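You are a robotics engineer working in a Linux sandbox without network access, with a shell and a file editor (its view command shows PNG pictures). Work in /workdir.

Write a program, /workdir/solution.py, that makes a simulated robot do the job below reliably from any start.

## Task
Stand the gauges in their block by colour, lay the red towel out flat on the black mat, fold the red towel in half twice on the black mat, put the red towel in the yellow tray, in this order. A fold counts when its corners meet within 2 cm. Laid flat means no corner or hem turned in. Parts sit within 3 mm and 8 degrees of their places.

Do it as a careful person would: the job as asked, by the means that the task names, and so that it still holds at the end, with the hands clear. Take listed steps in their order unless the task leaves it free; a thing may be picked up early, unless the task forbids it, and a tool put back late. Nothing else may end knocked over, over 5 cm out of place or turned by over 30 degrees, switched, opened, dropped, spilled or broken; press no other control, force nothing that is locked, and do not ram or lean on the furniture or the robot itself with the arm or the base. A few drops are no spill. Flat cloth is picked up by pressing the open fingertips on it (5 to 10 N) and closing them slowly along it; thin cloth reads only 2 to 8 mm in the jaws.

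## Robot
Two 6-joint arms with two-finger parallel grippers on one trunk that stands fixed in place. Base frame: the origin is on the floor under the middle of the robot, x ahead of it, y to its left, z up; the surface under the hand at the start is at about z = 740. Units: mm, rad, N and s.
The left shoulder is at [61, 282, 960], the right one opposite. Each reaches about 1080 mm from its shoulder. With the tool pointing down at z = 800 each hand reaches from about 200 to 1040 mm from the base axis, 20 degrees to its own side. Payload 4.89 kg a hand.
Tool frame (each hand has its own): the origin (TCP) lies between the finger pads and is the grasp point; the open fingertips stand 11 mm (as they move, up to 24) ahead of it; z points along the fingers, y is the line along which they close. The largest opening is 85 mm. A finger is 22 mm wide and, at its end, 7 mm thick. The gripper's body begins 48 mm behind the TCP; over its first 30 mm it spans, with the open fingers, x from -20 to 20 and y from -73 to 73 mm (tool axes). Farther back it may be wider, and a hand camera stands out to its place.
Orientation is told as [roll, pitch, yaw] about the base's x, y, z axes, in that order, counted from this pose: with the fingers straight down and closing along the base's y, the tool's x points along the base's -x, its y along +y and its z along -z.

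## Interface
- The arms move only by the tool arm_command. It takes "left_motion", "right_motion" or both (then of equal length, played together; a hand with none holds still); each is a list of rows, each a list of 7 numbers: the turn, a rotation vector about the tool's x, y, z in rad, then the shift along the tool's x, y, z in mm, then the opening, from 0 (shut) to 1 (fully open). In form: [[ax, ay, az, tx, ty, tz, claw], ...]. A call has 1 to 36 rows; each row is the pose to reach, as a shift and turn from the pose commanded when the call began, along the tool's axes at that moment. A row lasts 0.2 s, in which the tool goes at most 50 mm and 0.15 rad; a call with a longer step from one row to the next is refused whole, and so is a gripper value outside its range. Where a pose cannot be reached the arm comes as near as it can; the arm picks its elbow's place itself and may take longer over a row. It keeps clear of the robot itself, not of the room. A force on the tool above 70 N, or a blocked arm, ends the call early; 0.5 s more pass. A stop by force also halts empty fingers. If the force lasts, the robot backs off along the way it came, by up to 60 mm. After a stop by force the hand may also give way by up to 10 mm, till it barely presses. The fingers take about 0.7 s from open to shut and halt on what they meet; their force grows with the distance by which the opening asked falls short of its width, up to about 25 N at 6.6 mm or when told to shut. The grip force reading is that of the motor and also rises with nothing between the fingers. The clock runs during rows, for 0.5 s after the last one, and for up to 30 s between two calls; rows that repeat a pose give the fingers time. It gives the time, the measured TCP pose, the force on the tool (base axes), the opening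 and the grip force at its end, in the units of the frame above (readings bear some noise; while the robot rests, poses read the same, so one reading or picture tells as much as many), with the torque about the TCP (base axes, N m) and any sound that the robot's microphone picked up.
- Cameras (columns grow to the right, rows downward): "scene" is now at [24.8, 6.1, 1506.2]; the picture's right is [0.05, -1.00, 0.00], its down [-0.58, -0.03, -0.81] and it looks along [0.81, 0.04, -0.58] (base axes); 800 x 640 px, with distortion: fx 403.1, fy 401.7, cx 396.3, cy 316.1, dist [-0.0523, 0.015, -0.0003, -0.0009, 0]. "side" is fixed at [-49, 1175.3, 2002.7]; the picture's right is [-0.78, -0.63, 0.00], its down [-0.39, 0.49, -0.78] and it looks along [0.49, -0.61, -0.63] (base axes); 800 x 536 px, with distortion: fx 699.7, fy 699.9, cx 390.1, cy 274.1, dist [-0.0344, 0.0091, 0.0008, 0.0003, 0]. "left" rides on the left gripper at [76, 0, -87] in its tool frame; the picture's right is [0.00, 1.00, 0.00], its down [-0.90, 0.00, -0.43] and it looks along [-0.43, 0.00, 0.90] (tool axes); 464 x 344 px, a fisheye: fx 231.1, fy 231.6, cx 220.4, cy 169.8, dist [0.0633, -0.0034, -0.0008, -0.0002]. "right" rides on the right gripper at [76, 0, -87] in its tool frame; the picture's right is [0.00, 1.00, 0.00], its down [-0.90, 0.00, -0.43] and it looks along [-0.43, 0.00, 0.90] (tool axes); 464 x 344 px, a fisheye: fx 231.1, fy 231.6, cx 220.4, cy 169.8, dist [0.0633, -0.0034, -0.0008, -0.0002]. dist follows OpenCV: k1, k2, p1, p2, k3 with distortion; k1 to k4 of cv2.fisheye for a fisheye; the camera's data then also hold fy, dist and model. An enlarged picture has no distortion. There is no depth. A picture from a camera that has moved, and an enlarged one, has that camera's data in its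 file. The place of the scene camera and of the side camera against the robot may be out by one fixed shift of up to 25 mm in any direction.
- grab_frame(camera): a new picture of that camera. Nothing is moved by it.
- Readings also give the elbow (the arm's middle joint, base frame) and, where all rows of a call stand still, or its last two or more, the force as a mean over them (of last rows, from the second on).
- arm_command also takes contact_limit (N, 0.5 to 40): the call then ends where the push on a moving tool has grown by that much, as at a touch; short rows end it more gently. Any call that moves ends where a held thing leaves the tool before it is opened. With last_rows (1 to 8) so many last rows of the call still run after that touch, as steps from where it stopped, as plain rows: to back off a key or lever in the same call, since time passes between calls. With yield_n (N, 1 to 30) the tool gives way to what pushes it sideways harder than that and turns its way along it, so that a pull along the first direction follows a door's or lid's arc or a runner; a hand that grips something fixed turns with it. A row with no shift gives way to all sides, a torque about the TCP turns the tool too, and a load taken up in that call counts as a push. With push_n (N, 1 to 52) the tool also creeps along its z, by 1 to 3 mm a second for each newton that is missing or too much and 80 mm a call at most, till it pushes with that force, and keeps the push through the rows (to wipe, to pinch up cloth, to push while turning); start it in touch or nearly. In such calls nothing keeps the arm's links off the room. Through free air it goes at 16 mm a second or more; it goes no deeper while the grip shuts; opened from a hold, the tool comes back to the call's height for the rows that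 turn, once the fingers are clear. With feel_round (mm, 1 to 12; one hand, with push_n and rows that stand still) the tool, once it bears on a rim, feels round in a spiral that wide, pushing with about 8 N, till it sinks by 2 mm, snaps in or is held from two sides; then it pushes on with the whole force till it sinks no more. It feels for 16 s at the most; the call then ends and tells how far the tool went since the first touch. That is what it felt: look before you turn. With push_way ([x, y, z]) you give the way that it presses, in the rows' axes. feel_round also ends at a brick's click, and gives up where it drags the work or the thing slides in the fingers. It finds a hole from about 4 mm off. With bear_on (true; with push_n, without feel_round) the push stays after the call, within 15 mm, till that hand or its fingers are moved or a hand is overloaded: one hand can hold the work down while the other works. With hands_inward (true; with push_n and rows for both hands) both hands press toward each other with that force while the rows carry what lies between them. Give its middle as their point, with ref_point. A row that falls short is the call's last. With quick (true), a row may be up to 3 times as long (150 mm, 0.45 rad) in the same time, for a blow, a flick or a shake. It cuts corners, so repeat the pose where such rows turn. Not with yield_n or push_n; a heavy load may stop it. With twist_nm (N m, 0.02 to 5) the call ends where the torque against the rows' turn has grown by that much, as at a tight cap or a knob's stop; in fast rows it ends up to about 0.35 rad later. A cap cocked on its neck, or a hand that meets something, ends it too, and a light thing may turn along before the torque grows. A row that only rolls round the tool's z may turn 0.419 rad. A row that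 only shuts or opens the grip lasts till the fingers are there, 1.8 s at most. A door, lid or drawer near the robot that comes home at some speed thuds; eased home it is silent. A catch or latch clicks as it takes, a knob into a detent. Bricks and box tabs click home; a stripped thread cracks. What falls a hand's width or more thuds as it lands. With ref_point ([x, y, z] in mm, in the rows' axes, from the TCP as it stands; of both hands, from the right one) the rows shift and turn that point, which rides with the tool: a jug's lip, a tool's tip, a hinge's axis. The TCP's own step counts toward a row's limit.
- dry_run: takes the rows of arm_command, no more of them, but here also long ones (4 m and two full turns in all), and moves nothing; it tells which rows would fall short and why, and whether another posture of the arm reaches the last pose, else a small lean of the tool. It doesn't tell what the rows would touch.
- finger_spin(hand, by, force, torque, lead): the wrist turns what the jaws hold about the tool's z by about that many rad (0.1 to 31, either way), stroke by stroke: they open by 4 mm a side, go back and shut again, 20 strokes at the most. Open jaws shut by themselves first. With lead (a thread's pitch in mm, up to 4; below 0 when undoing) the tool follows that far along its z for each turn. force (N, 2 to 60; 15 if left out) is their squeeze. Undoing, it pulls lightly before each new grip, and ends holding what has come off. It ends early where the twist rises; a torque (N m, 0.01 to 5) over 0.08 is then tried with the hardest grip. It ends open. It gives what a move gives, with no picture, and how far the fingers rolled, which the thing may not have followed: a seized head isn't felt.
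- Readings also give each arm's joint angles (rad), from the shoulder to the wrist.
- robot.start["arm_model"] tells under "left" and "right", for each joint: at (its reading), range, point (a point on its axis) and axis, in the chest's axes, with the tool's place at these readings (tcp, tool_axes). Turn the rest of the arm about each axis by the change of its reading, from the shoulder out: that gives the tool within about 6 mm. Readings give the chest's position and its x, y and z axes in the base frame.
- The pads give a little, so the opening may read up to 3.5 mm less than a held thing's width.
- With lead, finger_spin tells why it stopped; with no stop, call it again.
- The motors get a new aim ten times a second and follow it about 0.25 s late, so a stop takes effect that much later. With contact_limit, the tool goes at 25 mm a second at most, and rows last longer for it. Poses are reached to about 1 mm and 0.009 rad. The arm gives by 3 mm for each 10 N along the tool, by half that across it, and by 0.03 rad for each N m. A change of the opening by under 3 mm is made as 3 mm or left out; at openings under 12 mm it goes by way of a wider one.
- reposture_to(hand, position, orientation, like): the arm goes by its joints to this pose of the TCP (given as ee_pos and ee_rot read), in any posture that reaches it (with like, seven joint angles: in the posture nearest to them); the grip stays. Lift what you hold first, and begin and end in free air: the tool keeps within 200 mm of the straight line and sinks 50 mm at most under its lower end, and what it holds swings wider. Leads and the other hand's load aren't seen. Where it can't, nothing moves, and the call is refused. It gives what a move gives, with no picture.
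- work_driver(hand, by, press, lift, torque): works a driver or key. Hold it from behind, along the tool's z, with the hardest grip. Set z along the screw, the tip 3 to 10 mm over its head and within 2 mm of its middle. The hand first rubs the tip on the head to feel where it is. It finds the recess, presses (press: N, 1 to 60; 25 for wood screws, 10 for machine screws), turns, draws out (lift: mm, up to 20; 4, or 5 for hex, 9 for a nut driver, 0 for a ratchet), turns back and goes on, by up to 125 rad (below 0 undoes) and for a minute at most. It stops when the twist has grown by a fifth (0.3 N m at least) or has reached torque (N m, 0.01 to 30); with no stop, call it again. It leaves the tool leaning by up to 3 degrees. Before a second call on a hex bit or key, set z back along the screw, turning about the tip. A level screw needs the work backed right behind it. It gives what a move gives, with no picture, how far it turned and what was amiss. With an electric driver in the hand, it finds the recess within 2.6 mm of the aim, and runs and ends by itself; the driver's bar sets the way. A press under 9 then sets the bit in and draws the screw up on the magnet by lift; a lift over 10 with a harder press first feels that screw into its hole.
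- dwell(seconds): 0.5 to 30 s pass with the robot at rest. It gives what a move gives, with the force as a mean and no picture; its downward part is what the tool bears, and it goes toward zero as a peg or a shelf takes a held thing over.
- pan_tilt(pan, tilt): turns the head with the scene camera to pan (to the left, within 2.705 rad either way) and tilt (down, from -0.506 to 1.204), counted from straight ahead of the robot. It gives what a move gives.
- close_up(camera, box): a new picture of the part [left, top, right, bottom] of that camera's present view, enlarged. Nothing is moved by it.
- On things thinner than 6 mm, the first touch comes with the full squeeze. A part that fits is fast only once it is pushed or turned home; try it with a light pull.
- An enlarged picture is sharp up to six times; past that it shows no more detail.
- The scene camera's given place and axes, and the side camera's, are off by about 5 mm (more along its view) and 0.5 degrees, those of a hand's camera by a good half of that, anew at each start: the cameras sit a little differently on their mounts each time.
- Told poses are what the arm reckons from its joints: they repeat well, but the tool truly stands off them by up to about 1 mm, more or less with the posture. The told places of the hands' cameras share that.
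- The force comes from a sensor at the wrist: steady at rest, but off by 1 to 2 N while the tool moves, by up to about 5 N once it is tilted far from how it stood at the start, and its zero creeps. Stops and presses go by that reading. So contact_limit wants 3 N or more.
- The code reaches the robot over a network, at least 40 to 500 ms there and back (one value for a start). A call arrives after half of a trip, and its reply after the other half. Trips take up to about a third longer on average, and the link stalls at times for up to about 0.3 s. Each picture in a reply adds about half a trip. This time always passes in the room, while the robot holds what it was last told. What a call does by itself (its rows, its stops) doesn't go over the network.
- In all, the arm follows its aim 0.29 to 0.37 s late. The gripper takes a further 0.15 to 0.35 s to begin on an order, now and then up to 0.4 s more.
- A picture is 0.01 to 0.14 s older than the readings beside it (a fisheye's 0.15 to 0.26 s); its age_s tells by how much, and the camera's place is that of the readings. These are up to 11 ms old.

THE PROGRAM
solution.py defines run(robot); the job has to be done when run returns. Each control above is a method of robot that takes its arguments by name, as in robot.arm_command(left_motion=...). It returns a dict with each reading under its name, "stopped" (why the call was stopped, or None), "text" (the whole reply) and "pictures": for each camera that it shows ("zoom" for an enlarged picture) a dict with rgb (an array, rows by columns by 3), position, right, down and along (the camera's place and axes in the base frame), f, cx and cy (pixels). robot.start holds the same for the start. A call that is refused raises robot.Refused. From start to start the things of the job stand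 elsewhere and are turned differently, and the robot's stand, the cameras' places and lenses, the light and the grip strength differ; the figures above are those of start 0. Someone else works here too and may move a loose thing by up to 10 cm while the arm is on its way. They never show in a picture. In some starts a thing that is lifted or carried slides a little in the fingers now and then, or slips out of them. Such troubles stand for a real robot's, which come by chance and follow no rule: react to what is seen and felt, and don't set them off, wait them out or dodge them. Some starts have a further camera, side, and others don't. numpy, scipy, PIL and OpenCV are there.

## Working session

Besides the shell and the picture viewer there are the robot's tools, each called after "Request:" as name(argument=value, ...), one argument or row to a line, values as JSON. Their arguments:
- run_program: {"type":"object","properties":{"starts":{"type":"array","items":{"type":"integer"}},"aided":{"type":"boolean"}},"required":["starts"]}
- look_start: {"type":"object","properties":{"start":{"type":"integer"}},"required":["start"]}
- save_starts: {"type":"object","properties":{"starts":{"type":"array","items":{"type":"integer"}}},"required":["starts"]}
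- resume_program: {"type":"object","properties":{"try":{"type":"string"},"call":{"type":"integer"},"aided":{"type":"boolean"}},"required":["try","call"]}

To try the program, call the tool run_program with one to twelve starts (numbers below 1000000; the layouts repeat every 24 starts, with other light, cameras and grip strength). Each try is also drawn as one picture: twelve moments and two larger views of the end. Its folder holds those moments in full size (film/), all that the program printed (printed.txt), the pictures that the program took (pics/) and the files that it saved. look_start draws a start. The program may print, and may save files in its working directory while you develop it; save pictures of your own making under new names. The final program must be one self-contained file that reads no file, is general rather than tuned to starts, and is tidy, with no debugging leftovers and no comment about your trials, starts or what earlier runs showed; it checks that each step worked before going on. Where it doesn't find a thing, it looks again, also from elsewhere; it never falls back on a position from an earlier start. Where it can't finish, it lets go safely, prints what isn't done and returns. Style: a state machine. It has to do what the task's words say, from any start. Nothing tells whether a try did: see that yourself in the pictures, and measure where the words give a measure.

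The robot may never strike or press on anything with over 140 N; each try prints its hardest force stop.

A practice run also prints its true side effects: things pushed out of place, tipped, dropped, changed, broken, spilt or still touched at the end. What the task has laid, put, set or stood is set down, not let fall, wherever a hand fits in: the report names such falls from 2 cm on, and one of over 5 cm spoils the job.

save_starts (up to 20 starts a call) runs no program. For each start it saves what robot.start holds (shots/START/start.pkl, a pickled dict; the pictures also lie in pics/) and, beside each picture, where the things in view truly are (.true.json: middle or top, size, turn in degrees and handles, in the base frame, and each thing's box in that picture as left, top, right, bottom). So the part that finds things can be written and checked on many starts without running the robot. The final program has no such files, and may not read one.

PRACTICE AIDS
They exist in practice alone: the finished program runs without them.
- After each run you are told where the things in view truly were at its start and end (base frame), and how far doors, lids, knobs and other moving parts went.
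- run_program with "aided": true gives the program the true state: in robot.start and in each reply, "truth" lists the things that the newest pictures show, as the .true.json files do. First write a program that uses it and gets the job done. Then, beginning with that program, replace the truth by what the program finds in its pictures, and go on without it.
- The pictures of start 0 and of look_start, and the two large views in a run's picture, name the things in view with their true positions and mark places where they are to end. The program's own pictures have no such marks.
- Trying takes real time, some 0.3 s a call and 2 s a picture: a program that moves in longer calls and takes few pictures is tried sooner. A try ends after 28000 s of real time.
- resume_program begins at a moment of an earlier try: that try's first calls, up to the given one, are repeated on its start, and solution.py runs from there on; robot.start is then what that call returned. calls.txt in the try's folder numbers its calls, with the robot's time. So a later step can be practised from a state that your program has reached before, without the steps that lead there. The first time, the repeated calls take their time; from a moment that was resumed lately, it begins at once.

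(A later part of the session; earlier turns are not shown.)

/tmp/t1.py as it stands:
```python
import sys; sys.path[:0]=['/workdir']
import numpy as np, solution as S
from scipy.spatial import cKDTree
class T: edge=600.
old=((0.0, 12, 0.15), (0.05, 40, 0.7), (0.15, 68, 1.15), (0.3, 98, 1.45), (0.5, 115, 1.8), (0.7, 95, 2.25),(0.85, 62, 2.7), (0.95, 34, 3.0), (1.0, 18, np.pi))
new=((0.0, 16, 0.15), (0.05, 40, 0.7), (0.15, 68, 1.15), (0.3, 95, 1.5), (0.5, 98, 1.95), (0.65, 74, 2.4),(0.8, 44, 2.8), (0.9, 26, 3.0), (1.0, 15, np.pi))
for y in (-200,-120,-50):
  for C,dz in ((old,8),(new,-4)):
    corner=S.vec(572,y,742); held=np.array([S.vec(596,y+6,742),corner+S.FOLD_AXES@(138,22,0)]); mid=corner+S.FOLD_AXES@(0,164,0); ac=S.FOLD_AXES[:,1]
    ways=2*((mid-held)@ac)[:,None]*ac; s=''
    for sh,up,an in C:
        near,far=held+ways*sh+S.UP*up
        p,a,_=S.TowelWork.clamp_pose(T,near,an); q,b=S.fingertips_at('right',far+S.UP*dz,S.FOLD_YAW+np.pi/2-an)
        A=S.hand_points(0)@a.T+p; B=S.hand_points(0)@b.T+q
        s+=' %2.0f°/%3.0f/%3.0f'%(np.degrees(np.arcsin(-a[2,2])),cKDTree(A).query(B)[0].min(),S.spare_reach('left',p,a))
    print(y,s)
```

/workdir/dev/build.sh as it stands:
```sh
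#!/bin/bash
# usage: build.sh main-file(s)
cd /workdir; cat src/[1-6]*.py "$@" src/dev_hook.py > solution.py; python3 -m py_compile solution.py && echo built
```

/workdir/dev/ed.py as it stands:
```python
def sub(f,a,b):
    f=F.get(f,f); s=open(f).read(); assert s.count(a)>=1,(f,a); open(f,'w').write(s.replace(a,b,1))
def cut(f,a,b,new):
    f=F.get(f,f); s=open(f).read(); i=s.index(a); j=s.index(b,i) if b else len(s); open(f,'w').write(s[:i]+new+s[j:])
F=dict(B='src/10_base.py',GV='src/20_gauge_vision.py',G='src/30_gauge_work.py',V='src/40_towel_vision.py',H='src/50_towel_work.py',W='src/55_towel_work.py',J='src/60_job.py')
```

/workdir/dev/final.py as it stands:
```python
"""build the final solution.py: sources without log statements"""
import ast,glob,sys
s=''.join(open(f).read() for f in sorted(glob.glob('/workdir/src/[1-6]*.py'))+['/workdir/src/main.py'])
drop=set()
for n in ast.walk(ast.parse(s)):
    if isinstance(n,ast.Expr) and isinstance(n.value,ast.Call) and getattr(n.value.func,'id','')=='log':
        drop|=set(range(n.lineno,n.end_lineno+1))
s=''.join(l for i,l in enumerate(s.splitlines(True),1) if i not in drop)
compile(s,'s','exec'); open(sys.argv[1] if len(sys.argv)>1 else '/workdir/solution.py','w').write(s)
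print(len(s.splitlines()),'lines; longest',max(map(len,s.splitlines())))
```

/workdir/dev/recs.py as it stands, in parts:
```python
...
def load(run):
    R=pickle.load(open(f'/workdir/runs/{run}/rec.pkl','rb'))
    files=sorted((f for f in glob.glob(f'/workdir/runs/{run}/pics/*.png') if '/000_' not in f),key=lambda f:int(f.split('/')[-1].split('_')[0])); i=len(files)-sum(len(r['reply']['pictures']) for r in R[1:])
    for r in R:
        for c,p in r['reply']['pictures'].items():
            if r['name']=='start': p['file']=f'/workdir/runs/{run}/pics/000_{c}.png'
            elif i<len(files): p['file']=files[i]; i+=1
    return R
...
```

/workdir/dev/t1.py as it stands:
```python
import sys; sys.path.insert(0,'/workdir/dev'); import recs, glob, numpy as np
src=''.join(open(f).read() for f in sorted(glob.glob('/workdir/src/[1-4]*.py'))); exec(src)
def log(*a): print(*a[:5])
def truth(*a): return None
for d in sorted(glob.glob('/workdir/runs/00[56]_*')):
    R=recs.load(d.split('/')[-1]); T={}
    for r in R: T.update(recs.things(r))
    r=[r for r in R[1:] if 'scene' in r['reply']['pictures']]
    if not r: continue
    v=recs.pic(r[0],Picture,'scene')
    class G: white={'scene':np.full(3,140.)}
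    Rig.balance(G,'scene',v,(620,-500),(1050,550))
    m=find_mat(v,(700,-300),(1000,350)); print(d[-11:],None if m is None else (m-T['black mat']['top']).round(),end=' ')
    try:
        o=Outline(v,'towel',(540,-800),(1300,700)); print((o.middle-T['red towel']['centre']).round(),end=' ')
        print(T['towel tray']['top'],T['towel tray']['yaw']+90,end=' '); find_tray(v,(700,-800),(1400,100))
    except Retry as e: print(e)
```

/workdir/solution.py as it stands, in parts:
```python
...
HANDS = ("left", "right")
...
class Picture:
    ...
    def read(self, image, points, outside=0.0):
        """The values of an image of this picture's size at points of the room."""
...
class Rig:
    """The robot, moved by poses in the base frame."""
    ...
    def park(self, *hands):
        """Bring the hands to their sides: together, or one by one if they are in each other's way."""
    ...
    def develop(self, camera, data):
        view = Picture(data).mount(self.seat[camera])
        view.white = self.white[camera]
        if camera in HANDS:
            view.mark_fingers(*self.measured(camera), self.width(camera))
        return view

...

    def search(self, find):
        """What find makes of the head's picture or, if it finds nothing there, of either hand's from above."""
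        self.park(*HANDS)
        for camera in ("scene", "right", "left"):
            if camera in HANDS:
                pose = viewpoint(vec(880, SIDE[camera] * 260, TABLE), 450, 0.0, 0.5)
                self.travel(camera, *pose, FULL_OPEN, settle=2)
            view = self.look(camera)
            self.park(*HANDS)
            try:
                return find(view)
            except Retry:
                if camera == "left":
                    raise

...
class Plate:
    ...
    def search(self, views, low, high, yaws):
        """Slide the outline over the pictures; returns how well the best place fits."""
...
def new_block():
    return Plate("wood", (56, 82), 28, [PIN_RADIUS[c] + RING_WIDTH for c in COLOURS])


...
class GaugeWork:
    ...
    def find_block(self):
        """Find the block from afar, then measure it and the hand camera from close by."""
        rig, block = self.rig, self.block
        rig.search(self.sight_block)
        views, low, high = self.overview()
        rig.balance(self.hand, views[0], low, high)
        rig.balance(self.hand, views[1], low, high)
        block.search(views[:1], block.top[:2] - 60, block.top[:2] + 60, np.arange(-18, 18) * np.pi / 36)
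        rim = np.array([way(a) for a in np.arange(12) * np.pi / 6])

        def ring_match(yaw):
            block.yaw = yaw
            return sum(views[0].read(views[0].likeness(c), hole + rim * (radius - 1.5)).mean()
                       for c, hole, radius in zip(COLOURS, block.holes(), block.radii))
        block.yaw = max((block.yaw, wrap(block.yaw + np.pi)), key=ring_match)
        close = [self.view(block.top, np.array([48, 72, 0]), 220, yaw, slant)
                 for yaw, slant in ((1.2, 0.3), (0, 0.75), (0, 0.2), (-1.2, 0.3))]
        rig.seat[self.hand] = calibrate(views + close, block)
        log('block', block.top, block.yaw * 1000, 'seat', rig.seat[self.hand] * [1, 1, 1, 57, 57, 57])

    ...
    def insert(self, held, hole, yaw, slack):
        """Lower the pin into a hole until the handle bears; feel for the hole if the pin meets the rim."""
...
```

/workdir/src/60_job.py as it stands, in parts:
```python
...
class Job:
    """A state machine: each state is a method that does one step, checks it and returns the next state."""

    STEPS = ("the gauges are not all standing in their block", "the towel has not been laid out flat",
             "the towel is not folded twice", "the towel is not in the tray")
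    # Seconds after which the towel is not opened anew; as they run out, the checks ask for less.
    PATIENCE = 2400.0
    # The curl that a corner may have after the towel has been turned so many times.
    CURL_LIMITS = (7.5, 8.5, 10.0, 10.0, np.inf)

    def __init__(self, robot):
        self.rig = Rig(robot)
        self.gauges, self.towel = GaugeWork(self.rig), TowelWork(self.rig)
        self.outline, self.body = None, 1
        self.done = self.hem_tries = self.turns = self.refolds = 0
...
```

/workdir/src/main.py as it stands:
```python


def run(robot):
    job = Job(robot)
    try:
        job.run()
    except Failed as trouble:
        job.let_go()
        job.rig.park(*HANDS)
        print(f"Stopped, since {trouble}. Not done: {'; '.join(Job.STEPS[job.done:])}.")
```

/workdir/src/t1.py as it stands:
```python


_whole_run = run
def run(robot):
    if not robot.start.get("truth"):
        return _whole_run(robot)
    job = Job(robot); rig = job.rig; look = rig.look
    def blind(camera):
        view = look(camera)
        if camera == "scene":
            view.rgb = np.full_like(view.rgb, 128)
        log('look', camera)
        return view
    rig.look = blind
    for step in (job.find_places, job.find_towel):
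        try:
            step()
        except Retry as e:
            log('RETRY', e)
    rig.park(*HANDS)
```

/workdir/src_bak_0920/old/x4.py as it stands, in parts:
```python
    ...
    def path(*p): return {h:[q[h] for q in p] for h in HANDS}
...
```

Request:
run_program(
  starts=[96,99,86],
  aided=true,
)

```text
start 96: the program ran to its end; ended at 73 s after 40 calls; force stops 0; side effects: none; picture: runs/049_start96/film.png
truly, at the start (base frame, mm): red pin gauge middle [699.0, 373.0, 751.0], turned -89.0 degrees; orange pin gauge middle [831.0, 287.0, 751.0], turned 4.0 degrees; yellow pin gauge middle [700.0, 322.0, 770.0], turned -101.0 degrees; green pin gauge middle [691.0, 480.0, 770.0], turned 111.0 degrees; blue pin gauge middle [637.0, 313.0, 770.0], turned -44.0 degrees; black pin gauge middle [809.0, 382.0, 774.0], turned -92.0 degrees; red towel middle [695.0, -354.0, 760.0], its own corners [[702.0, -393.0, 743.0], [715.0, -438.0, 763.0], [728.0, -441.0, 770.0], [660.0, -225.0, 741.0]], 26% lying open; black mat top [850.0, 30.0, 742.0], turned -90.0 degrees; towel tray top [999.0, -385.0, 744.0], turned -90.0 degrees; grey drip stand middle [782.0, 383.0, 752.0], turned -92.0 degrees
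truly, at the end (base frame, mm): red pin gauge middle [699.0, 373.0, 751.0], turned -89.0 degrees; orange pin gauge middle [831.0, 287.0, 751.0], turned 4.0 degrees; yellow pin gauge middle [700.0, 322.0, 770.0], turned -101.0 degrees; green pin gauge middle [691.0, 480.0, 770.0], turned 111.0 degrees; blue pin gauge middle [637.0, 313.0, 770.0], turned -44.0 degrees; black pin gauge middle [809.0, 382.0, 774.0], turned -92.0 degrees; red towel middle [695.0, -354.0, 760.0], its own corners [[702.0, -393.0, 743.0], [715.0, -438.0, 763.0], [728.0, -441.0, 770.0], [660.0, -225.0, 741.0]], 26% lying open; black mat top [850.0, 30.0, 742.0], turned -90.0 degrees; towel tray top [999.0, -385.0, 744.0], turned -90.0 degrees; grey drip stand middle [782.0, 383.0, 752.0], turned -92.0 degrees

start 99: the program ran to its end; ended at 43 s after 24 calls; force stops 0; side effects: none; picture: runs/049_start99/film.png
truly, at the start (base frame, mm): red pin gauge middle [753.0, 470.0, 774.0], turned -90.0 degrees; orange pin gauge middle [821.0, 352.0, 752.0], turned -179.0 degrees; yellow pin gauge middle [676.0, 418.0, 770.0], turned 39.0 degrees; green pin gauge middle [732.0, 562.0, 770.0], turned 15.0 degrees; blue pin gauge middle [743.0, 612.0, 770.0], turned 159.0 degrees; black pin gauge middle [851.0, 530.0, 770.0], turned 60.0 degrees; red towel middle [720.0, -260.0, 763.0], its own corners [[699.0, -278.0, 741.0], [706.0, -336.0, 759.0], [710.0, -346.0, 751.0], [692.0, -154.0, 741.0]], 22% lying open; black mat top [850.0, 130.0, 742.0], turned -90.0 degrees; towel tray top [1079.0, -261.0, 744.0], turned -59.0 degrees; grey drip stand middle [780.0, 470.0, 752.0], turned -90.0 degrees
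truly, at the end (base frame, mm): red pin gauge middle [753.0, 470.0, 774.0], turned -90.0 degrees; orange pin gauge middle [821.0, 352.0, 752.0], turned -179.0 degrees; yellow pin gauge middle [676.0, 418.0, 770.0], turned 39.0 degrees; green pin gauge middle [732.0, 562.0, 770.0], turned 15.0 degrees; blue pin gauge middle [743.0, 612.0, 770.0], turned 159.0 degrees; black pin gauge middle [851.0, 530.0, 770.0], turned 60.0 degrees; red towel middle [720.0, -260.0, 763.0], its own corners [[699.0, -278.0, 741.0], [706.0, -336.0, 759.0], [710.0, -346.0, 751.0], [692.0, -154.0, 741.0]], 22% lying open; black mat top [850.0, 130.0, 742.0], turned -90.0 degrees; towel tray top [1079.0, -261.0, 744.0], turned -59.0 degrees; grey drip stand middle [780.0, 470.0, 752.0], turned -90.0 degrees
Traceback (most recent call last):
  File "solution.py", line 2268, in run
    _run(_Spy(robot))
    ~~~~^^^^^^^^^^^^^
  File "solution.py", line 2230, in run
    step()
    ~~~~^^
  File "solution.py", line 2117, in find_towel
    self.outline = self.towel.find_towel()
                   ~~~~~~~~~~~~~~~~~~~~~^^
  File "solution.py", line 1583, in find_towel
    hand = "left" if rough.middle[1] > self.mat[1] - 220 else "right"
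                                       ~~~~~~~~^^^
TypeError: 'NoneType' object is not subscriptable

start 86: the program ran to its end; ended at 67 s after 40 calls; force stops 0; side effects: none; picture: runs/049_start86/film.png
truly, at the start (base frame, mm): red pin gauge middle [717.0, 318.0, 750.0], turned -177.0 degrees; orange pin gauge middle [807.0, 220.0, 774.0], turned -90.0 degrees; yellow pin gauge middle [670.0, 206.0, 770.0], turned -164.0 degrees; green pin gauge middle [848.0, 299.0, 770.0], turned -2.0 degrees; blue pin gauge middle [670.0, 351.0, 770.0], turned -129.0 degrees; black pin gauge middle [847.0, 239.0, 770.0], turned 3.0 degrees; red towel middle [739.0, -459.0, 759.0], its own corners [[736.0, -489.0, 741.0], [766.0, -545.0, 762.0], [738.0, -514.0, 766.0], [676.0, -359.0, 741.0]], 24% lying open; black mat top [850.0, -70.0, 742.0], turned -90.0 degrees; towel tray top [1039.0, -463.0, 744.0], turned -86.0 degrees; grey drip stand middle [780.0, 270.0, 752.0], turned -90.0 degrees
truly, at the end (base frame, mm): red pin gauge middle [717.0, 318.0, 750.0], turned -177.0 degrees; orange pin gauge middle [807.0, 220.0, 774.0], turned -90.0 degrees; yellow pin gauge middle [670.0, 206.0, 770.0], turned -164.0 degrees; green pin gauge middle [848.0, 299.0, 770.0], turned -2.0 degrees; blue pin gauge middle [670.0, 351.0, 770.0], turned -129.0 degrees; black pin gauge middle [847.0, 239.0, 770.0], turned 3.0 degrees; red towel middle [739.0, -459.0, 759.0], its own corners [[736.0, -489.0, 741.0], [766.0, -545.0, 762.0], [738.0, -514.0, 766.0], [676.0, -359.0, 741.0]], 24% lying open; black mat top [850.0, -70.0, 742.0], turned -90.0 degrees; towel tray top [1039.0, -463.0, 744.0], turned -86.0 degrees
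```

```bash
cd /workdir; for s in runs/049_start*; do echo $s; cut -c1-170 $s/log.txt; done
```

```text
runs/049_start86
[3 t=None w=6] look scene
[4 t=None w=8] look scene
[6 t=None w=14] look right
[19 t=None w=55] block [920.51,269.58,768.49] -0.19 seat [ 0.13, 0.32, 1.16,-0.06,-0.16,-0.15]
[21 t=None w=62] look scene
[23 t=None w=68] look right
[28 t=None w=85] mat [844.,-70.,742.] [852.,-70.,742.] {'name': 'black mat', 'top': [850.0, -70.0, 742.0], 'size': [440.0, 440.0], 'yaw': -90.0} edge 599.50
[30 t=None w=93] look scene
[32 t=None w=99] look right
[33 t=55.0 w=103] tray [1034.64,-460.6 ] [259.35,249.44] 3.84 False [1039.0, -463.0, 744.0]
[34 t=None w=106] look scene
[36 t=None w=113] look right
[39 t=None w=124] outline right 0.23 True | [[736,-489,741],[766,-545,762],[738,-514,766],[676,-359,741]] 0.24
runs/049_start96
[3 t=None w=7] look scene
[4 t=None w=10] look scene
[6 t=None w=16] look right
[19 t=None w=61] block [920.75,369.09,767.91] 0.36 seat [-0.61, 0.73, 2.36,-0.14, 0.01,-0.08]
[21 t=None w=68] look scene
[23 t=None w=73] look right
[28 t=None w=92] mat [852., 26.,742.] [852., 30.,742.] {'name': 'black mat', 'top': [850.0, 30.0, 742.0], 'size': [440.0, 440.0], 'yaw': -90.0} edge 600.00
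[30 t=None w=100] look scene
[32 t=None w=107] look right
[33 t=59.4 w=111] tray [ 999.82,-390.13] [246.06,259.53] -0.80 False [999.0, -385.0, 744.0]
[34 t=None w=113] look scene
[36 t=None w=120] look right
[39 t=None w=132] outline right 0.26 True | [[702,-393,743],[715,-438,763],[728,-441,770],[660,-225,741]] 0.26
runs/049_start99
[3 t=None w=8] look scene
[4 t=None w=10] look scene
[6 t=None w=18] look right
[19 t=None w=61] RETRY the rings on the gauge block are not in clear view
[21 t=None w=67] look scene
[23 t=None w=75] look right
[24 t=43.3 w=79] Traceback (most recent call last):
  File "solution.py", line 2268, in run
    _run(_Spy(robot))
    ~~~~^^^^^^^^^^^^^
  File "solution.py", line 2230, in run
    step()
    ~~~~^^
  File "solution.py", line 2117, in find_towel
    self.outline = self.towel.find_towel()
                   ~~~~~~~~~~~~~~~~~~~~~^^
  File "solution.py", line 1583, in find_towel
    hand = "left" if rough.middle[1] > self.mat[1] - 220 else "right"
                                       ~~~~~~~~^^^
TypeError: 'NoneType' object is not subscriptable
```

```bash
cd /workdir && cat > dev/t3.py <<'EOF'
import sys; sys.path.insert(0,'/workdir'); sys.path.insert(0,'/workdir/dev'); import solution as S, recs, pickle
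from solution import *
for run in ('049_start99','049_start96','049_start86'):
    R=recs.load(run); 
    class Rb: start=dict(R[0]['reply'],pictures={c:dict(p,rgb=cv2.imread(p['file'])[...,::-1].copy()) for c,p in R[0]['reply']['pictures'].items()})
    rig=Rig(Rb)
    for v,c in ((recs.pic(R[6],Picture),'right'),(rig.views['left'],'left')):
        v.white=rig.white[c]; b=new_block(); print(run,c,round(float(b.search([v],(620,-100),(1000,700),np.arange(-6,6)*np.pi/12)),2),b.top)
EOF
python3 dev/t3.py; python3 - <<'EOF'
exec(open('dev/ed.py').read())
cut('B','    def search(self, find):','            if camera in HANDS:\n                pose','''    def search(self, find, hands=HANDS[::-1]):
        """What find makes of the head's picture or, if it finds nothing there, of the hands' from above."""
        self.park(*HANDS)
        for camera in ("scene",) + hands:
''')
sub('B','''                if camera == "left":
                    raise''','''                if camera == hands[-1]:
                    raise''')
sub('G','rig.search(self.sight_block)','rig.search(self.sight_block, (self.hand,))')
EOF
dev/build.sh src/main.py src/t1.py
```

```text
049_start99 right 0.28 [899. 398. 768.]
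049_start99 left 0.64 [917.  465.5 768. ]
049_start96 right 0.44 [924.5 362.  768. ]
049_start96 left 0.69 [917. 368. 768.]
049_start86 right 0.58 [920. 275. 768.]
049_start86 left 0.66 [918.5 270.5 768. ]
built
```

Request:
run_program(
  starts=[99],
  aided=true,
)

```text
start 99: the program ran to its end; ended at 77 s after 40 calls; force stops 0; side effects: none; picture: runs/050_start99/film.png
truly, at the start (base frame, mm): red pin gauge middle [753.0, 470.0, 774.0], turned -90.0 degrees; orange pin gauge middle [821.0, 352.0, 752.0], turned -179.0 degrees; yellow pin gauge middle [676.0, 418.0, 770.0], turned 39.0 degrees; green pin gauge middle [732.0, 562.0, 770.0], turned 15.0 degrees; blue pin gauge middle [743.0, 612.0, 770.0], turned 159.0 degrees; black pin gauge middle [851.0, 530.0, 770.0], turned 60.0 degrees; red towel middle [720.0, -260.0, 763.0], its own corners [[699.0, -278.0, 741.0], [706.0, -336.0, 759.0], [710.0, -346.0, 751.0], [692.0, -154.0, 741.0]], 22% lying open; black mat top [850.0, 130.0, 742.0], turned -90.0 degrees; towel tray top [1079.0, -261.0, 744.0], turned -59.0 degrees; grey drip stand middle [780.0, 470.0, 752.0], turned -90.0 degrees
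truly, at the end (base frame, mm): red pin gauge middle [753.0, 470.0, 774.0], turned -90.0 degrees; orange pin gauge middle [821.0, 352.0, 752.0], turned -179.0 degrees; yellow pin gauge middle [676.0, 418.0, 770.0], turned 39.0 degrees; green pin gauge middle [732.0, 562.0, 770.0], turned 15.0 degrees; blue pin gauge middle [743.0, 612.0, 770.0], turned 159.0 degrees; black pin gauge middle [851.0, 530.0, 770.0], turned 60.0 degrees; red towel middle [720.0, -260.0, 763.0], its own corners [[699.0, -278.0, 741.0], [706.0, -336.0, 759.0], [710.0, -346.0, 751.0], [692.0, -154.0, 741.0]], 22% lying open; black mat top [850.0, 130.0, 742.0], turned -90.0 degrees; towel tray top [1079.0, -261.0, 744.0], turned -59.0 degrees; grey drip stand middle [780.0, 470.0, 752.0], turned -90.0 degrees
```

```bash
cd /workdir; cut -c1-170 runs/050_start99/log.txt
```

```text
[3 t=None w=11] look scene
[4 t=None w=13] look scene
[6 t=None w=21] look left
[19 t=None w=73] block [919.76,468.64,767.86] 0.02 seat [ 0.58, 0.03,-4.81, 0.26, 0.16, 0.03]
[21 t=None w=81] look scene
[23 t=None w=89] look right
[28 t=None w=110] mat [856.,126.,742.] [852.,130.,742.] {'name': 'black mat', 'top': [850.0, 130.0, 742.0], 'size': [440.0, 440.0], 'yaw': -90.0} edge 598.50
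[30 t=None w=118] look scene
[32 t=None w=125] look right
[33 t=63.2 w=131] tray [1086.97,-269.8 ] [266.07,255.36] 30.26 True [1079.0, -261.0, 744.0]
[34 t=None w=134] look scene
[36 t=None w=143] look right
[39 t=None w=153] outline right 0.23 True | [[699,-278,741],[706,-336,759],[710,-346,751],[692,-154,741]] 0.22
```

```bash
cd /workdir && sed -i 's/PATIENCE = 2400.0/PATIENCE = 2100.0/' src/60_job.py && python3 dev/final.py && python3 dev/lint.py solution.py; grep -n "open(\|print(\|import \|pickle\|truth" solution.py; grep -n "^\s*#" solution.py | grep -v -- "--" ; sed -n '/^class Job/,$p' solution.py; md5sum solution.py; cp -r src src_bak_0930
```

```text
2170 lines; longest 119
8:import copy
9:import itertools
11:import numpy as np
12:import cv2
13:from scipy import ndimage, optimize
14:from scipy.spatial.transform import Rotation
1765:    def is_open(self, quad):
1772:        return [k for k in range(4) if self.is_open(quad) and 30 > gaps[k] > (6.0, 7.5, 99.0)[self.touched[k]]
2170:        print(f"Stopped, since {trouble}. Not done: {'; '.join(Job.STEPS[job.done:])}.")
26:# Hue, its spread, and the saturations between which a pixel begins to count.
1338:# Tool axes with the fingers pointing ahead and closing from above and below.
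1525:# The way of the fingertips that lays down a towel hanging double, as (onwards, height above the mat):
1526:# the hems slide from their first touch on, so that none turns under.
1528:# The way of the end that is turned over in the second fold, as (share of the way, height, turn).
1529:# It comes down early, so that the crease does not roll past the middle.
1969:    # Seconds after which the towel is not opened anew; as they run out, the checks ask for less.
1971:    # The curl that a corner may have after the towel has been turned so many times.
1979:        # For each state: how often it may be entered, and where to go on if it meets something unexpected.
class Job:
    """A state machine: each state is a method that does one step, checks it and returns the next state."""

    STEPS = ("the gauges are not all standing in their block", "the towel has not been laid out flat",
             "the towel is not folded twice", "the towel is not in the tray")
    # Seconds after which the towel is not opened anew; as they run out, the checks ask for less.
    PATIENCE = 2100.0
    # The curl that a corner may have after the towel has been turned so many times.
    CURL_LIMITS = (7.5, 8.5, 10.0, 10.0, np.inf)

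    def __init__(self, robot):
        self.rig = Rig(robot)
        self.gauges, self.towel = GaugeWork(self.rig), TowelWork(self.rig)
        self.outline, self.body = None, 1
        self.done = self.hem_tries = self.turns = self.refolds = 0
        # For each state: how often it may be entered, and where to go on if it meets something unexpected.
        self.states = {
            self.find_places: (3, self.find_places),
            self.survey_gauges: (25, self.survey_gauges),
            self.move_gauge: (50, self.survey_gauges),
            self.check_gauges: (5, self.survey_gauges),
            self.find_towel: (40, self.find_towel),
            self.judge_towel: (150, self.find_towel),
            self.open_towel: (22, self.find_towel),
            self.lay_towel: (22, self.find_towel),
            self.smooth_towel: (70, self.find_towel),
            self.turn_out_corners: (40, self.find_towel),
            self.check_corner: (15, self.find_towel),
            self.turn_towel: (5, self.find_towel),
            self.fold_once: (10, self.find_towel),
            self.undo_fold: (10, self.find_towel),
            self.fold_again: (6, self.find_towel),
            self.judge_packet: (12, self.find_towel),
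            self.find_packet: (8, self.find_packet),
            self.stow_towel: (8, self.find_packet),
            self.check_tray: (6, self.find_packet)}

    def run(self):
        state, visits = self.find_places, dict.fromkeys(self.states, 0)
        while state is not None:
            limit, fallback = self.states[state]
            visits[state] += 1
            if visits[state] > limit:
                raise Failed(f"the step {state.__name__} keeps going wrong")
            try:
                state = state()
            except (Retry, ValueError, self.rig.robot.Refused):
                self.let_go()
                state = fallback

    def has_time(self, seconds):
        return self.rig.now["clock"] + seconds < self.PATIENCE

    def let_go(self):
        """Lower whatever the hands may hold until it rests, open them and lift them clear."""
        rig = self.rig
        rig.aim = {hand: rig.measured(hand) for hand in HANDS}
        shut = [hand for hand in HANDS if rig.opening[hand] == 0]
        high = [hand for hand in shut if rig.aim[hand][0][2] > 820]
        if high:
            shift = AHEAD * max(0.0, 730 - min(rig.aim[hand][0][0] for hand in high))
            rig.move({hand: [(rig.aim[hand][0] + shift, None, None),
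                             (vec((rig.aim[hand][0] + shift)[:2], min(rig.aim[hand][0][2], 880)), None, None)]
                      for hand in high}, step=30)
        if shut:
            rig.move({hand: [(vec(rig.aim[hand][0][:2], TABLE + 42 - 30 * (rig.width(hand) > 13)), None, None)]
                      for hand in shut}, step=5, contact_limit=4)
            rig.move({hand: [(None, None, min(FULL_OPEN, rig.width(hand) + 36))] for hand in shut}, settle=6)
        low = [hand for hand in HANDS if rig.aim[hand][0][2] < 850]
        if low:
            backs = {hand: rig.aim[hand][0] - rig.aim[hand][1][:, 2] * 45 for hand in low}
            rig.move({hand: [(back, None, None), (vec(back[:2], 890), None, None)] for hand, back in backs.items()},
                     step=20)

    # -- the gauges

    def find_places(self):
        rig, towel = self.rig, self.towel
        rig.park(*HANDS)
        rig.call("pan_tilt", pan=0.0, tilt=0.72)
        rig.balance("scene", rig.look("scene"), (620, -500), (1050, 550))
        self.gauges.find_block()
        towel.find_mat()
        towel.find_tray()
        towel.obstacles["block"] = self.gauges.block
        return self.survey_gauges

    def survey_gauges(self):
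        self.gauges.survey()
        return self.move_gauge

    def move_gauge(self):
        gauge = self.gauges.choose()
        if gauge is None:
            return self.check_gauges
        self.gauges.handle(gauge)
        return self.move_gauge

    def check_gauges(self):
        if not self.gauges.check_block():
            return self.survey_gauges
        self.towel.obstacles.update(self.gauges.gauges)
        if self.gauges.stand:
            self.towel.obstacles["stand"] = self.gauges.stand
        self.done = 1
        return self.find_towel

    # -- the towel

    def find_towel(self):
        self.outline = self.towel.find_towel()
        return self.judge_towel

    def judge_towel(self):
        quad, self.done = Quad(self.outline), 1
        flat = self.towel.is_flat(quad)
        if self.towel.blunt_corners(quad):
            return self.turn_out_corners
        if flat and self.towel.is_placed(quad):
            self.done, self.hem_tries = 2, 0
            return self.check_corner
        return self.smooth_towel if self.towel.can_smooth(quad) else self.open_towel

    def open_towel(self):
        if not self.has_time(0):
            raise Failed("the towel has taken too long")
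        dog_eared = self.towel.touched.max() > 1
        hem = self.hem_tries < 3 and not dog_eared and self.towel.best_hem(self.outline)
        if hem:
            self.body, self.hem_tries = hem[1], self.hem_tries + 1
            self.towel.take_hem(*hem)
        else:
            self.towel.open_up(self.outline)
            self.body, self.hem_tries = 1, 0
        return self.lay_towel

    def lay_towel(self):
        self.outline = self.towel.lay_out(self.body)
        return self.judge_towel

    def smooth_towel(self):
        self.outline = self.towel.smooth(Quad(self.outline))
        return self.judge_towel

    def turn_out_corners(self):
        self.outline = self.towel.turn_out(Quad(self.outline))
        return self.judge_towel

    def check_corner(self):
        curled = self.has_time(200) and self.towel.curl(Quad(self.outline)) > self.CURL_LIMITS[self.turns]
        return self.turn_towel if curled else self.fold_once

    def turn_towel(self):
        self.turns += 1
        hem = self.towel.best_hem(self.outline, sideways=True)
        if not hem:
            return self.fold_once
        self.body = hem[1]
        self.towel.take_hem(*hem)
        return self.lay_towel

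    def fold_once(self):
        self.outline = self.towel.fold_once(Quad(self.outline))
        strict = self.refolds < 5 and self.has_time(600)
        return self.fold_again if self.towel.is_folded_once(self.outline, strict) else self.undo_fold

    def undo_fold(self):
        self.refolds += 1
        self.towel.draw_onto_table()
        return self.find_towel

    def fold_again(self):
        self.outline = self.towel.fold_again(self.outline)
        return self.judge_packet

    def judge_packet(self):
        slack = 2.2 if self.done == 3 else 1.0 if self.has_time(600) else 1.3
        if not self.towel.is_folded_twice(Quad(self.outline), slack):
            return self.judge_towel
        self.done = 3
        return self.stow_towel

    def find_packet(self):
        self.towel.find_tray()
        self.outline = self.towel.find_towel()
        return self.check_tray if self.towel.tray.spread(self.outline.middle) < TRAY_HALF else self.judge_packet

    def stow_towel(self):
        self.outline = self.towel.stow(Quad(self.outline))
        return self.check_tray

    def check_tray(self):
        if not self.towel.is_stowed(self.outline):
            return self.find_towel
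        self.rig.park(*HANDS)
        self.done = 4
        return None


def run(robot):
    job = Job(robot)
    try:
        job.run()
    except Failed as trouble:
        job.let_go()
        job.rig.park(*HANDS)
        print(f"Stopped, since {trouble}. Not done: {'; '.join(Job.STEPS[job.done:])}.")
16098793fd7584e6f29ce38cded4c2ac  solution.py
```

```bash
cd /workdir; md5sum solution.py; wc -l solution.py; python3 dev/lint.py solution.py; ls runs | tail -5
```

```text
16098793fd7584e6f29ce38cded4c2ac  solution.py
2170 solution.py
048_start211
049_start86
049_start96
049_start99
050_start99
```

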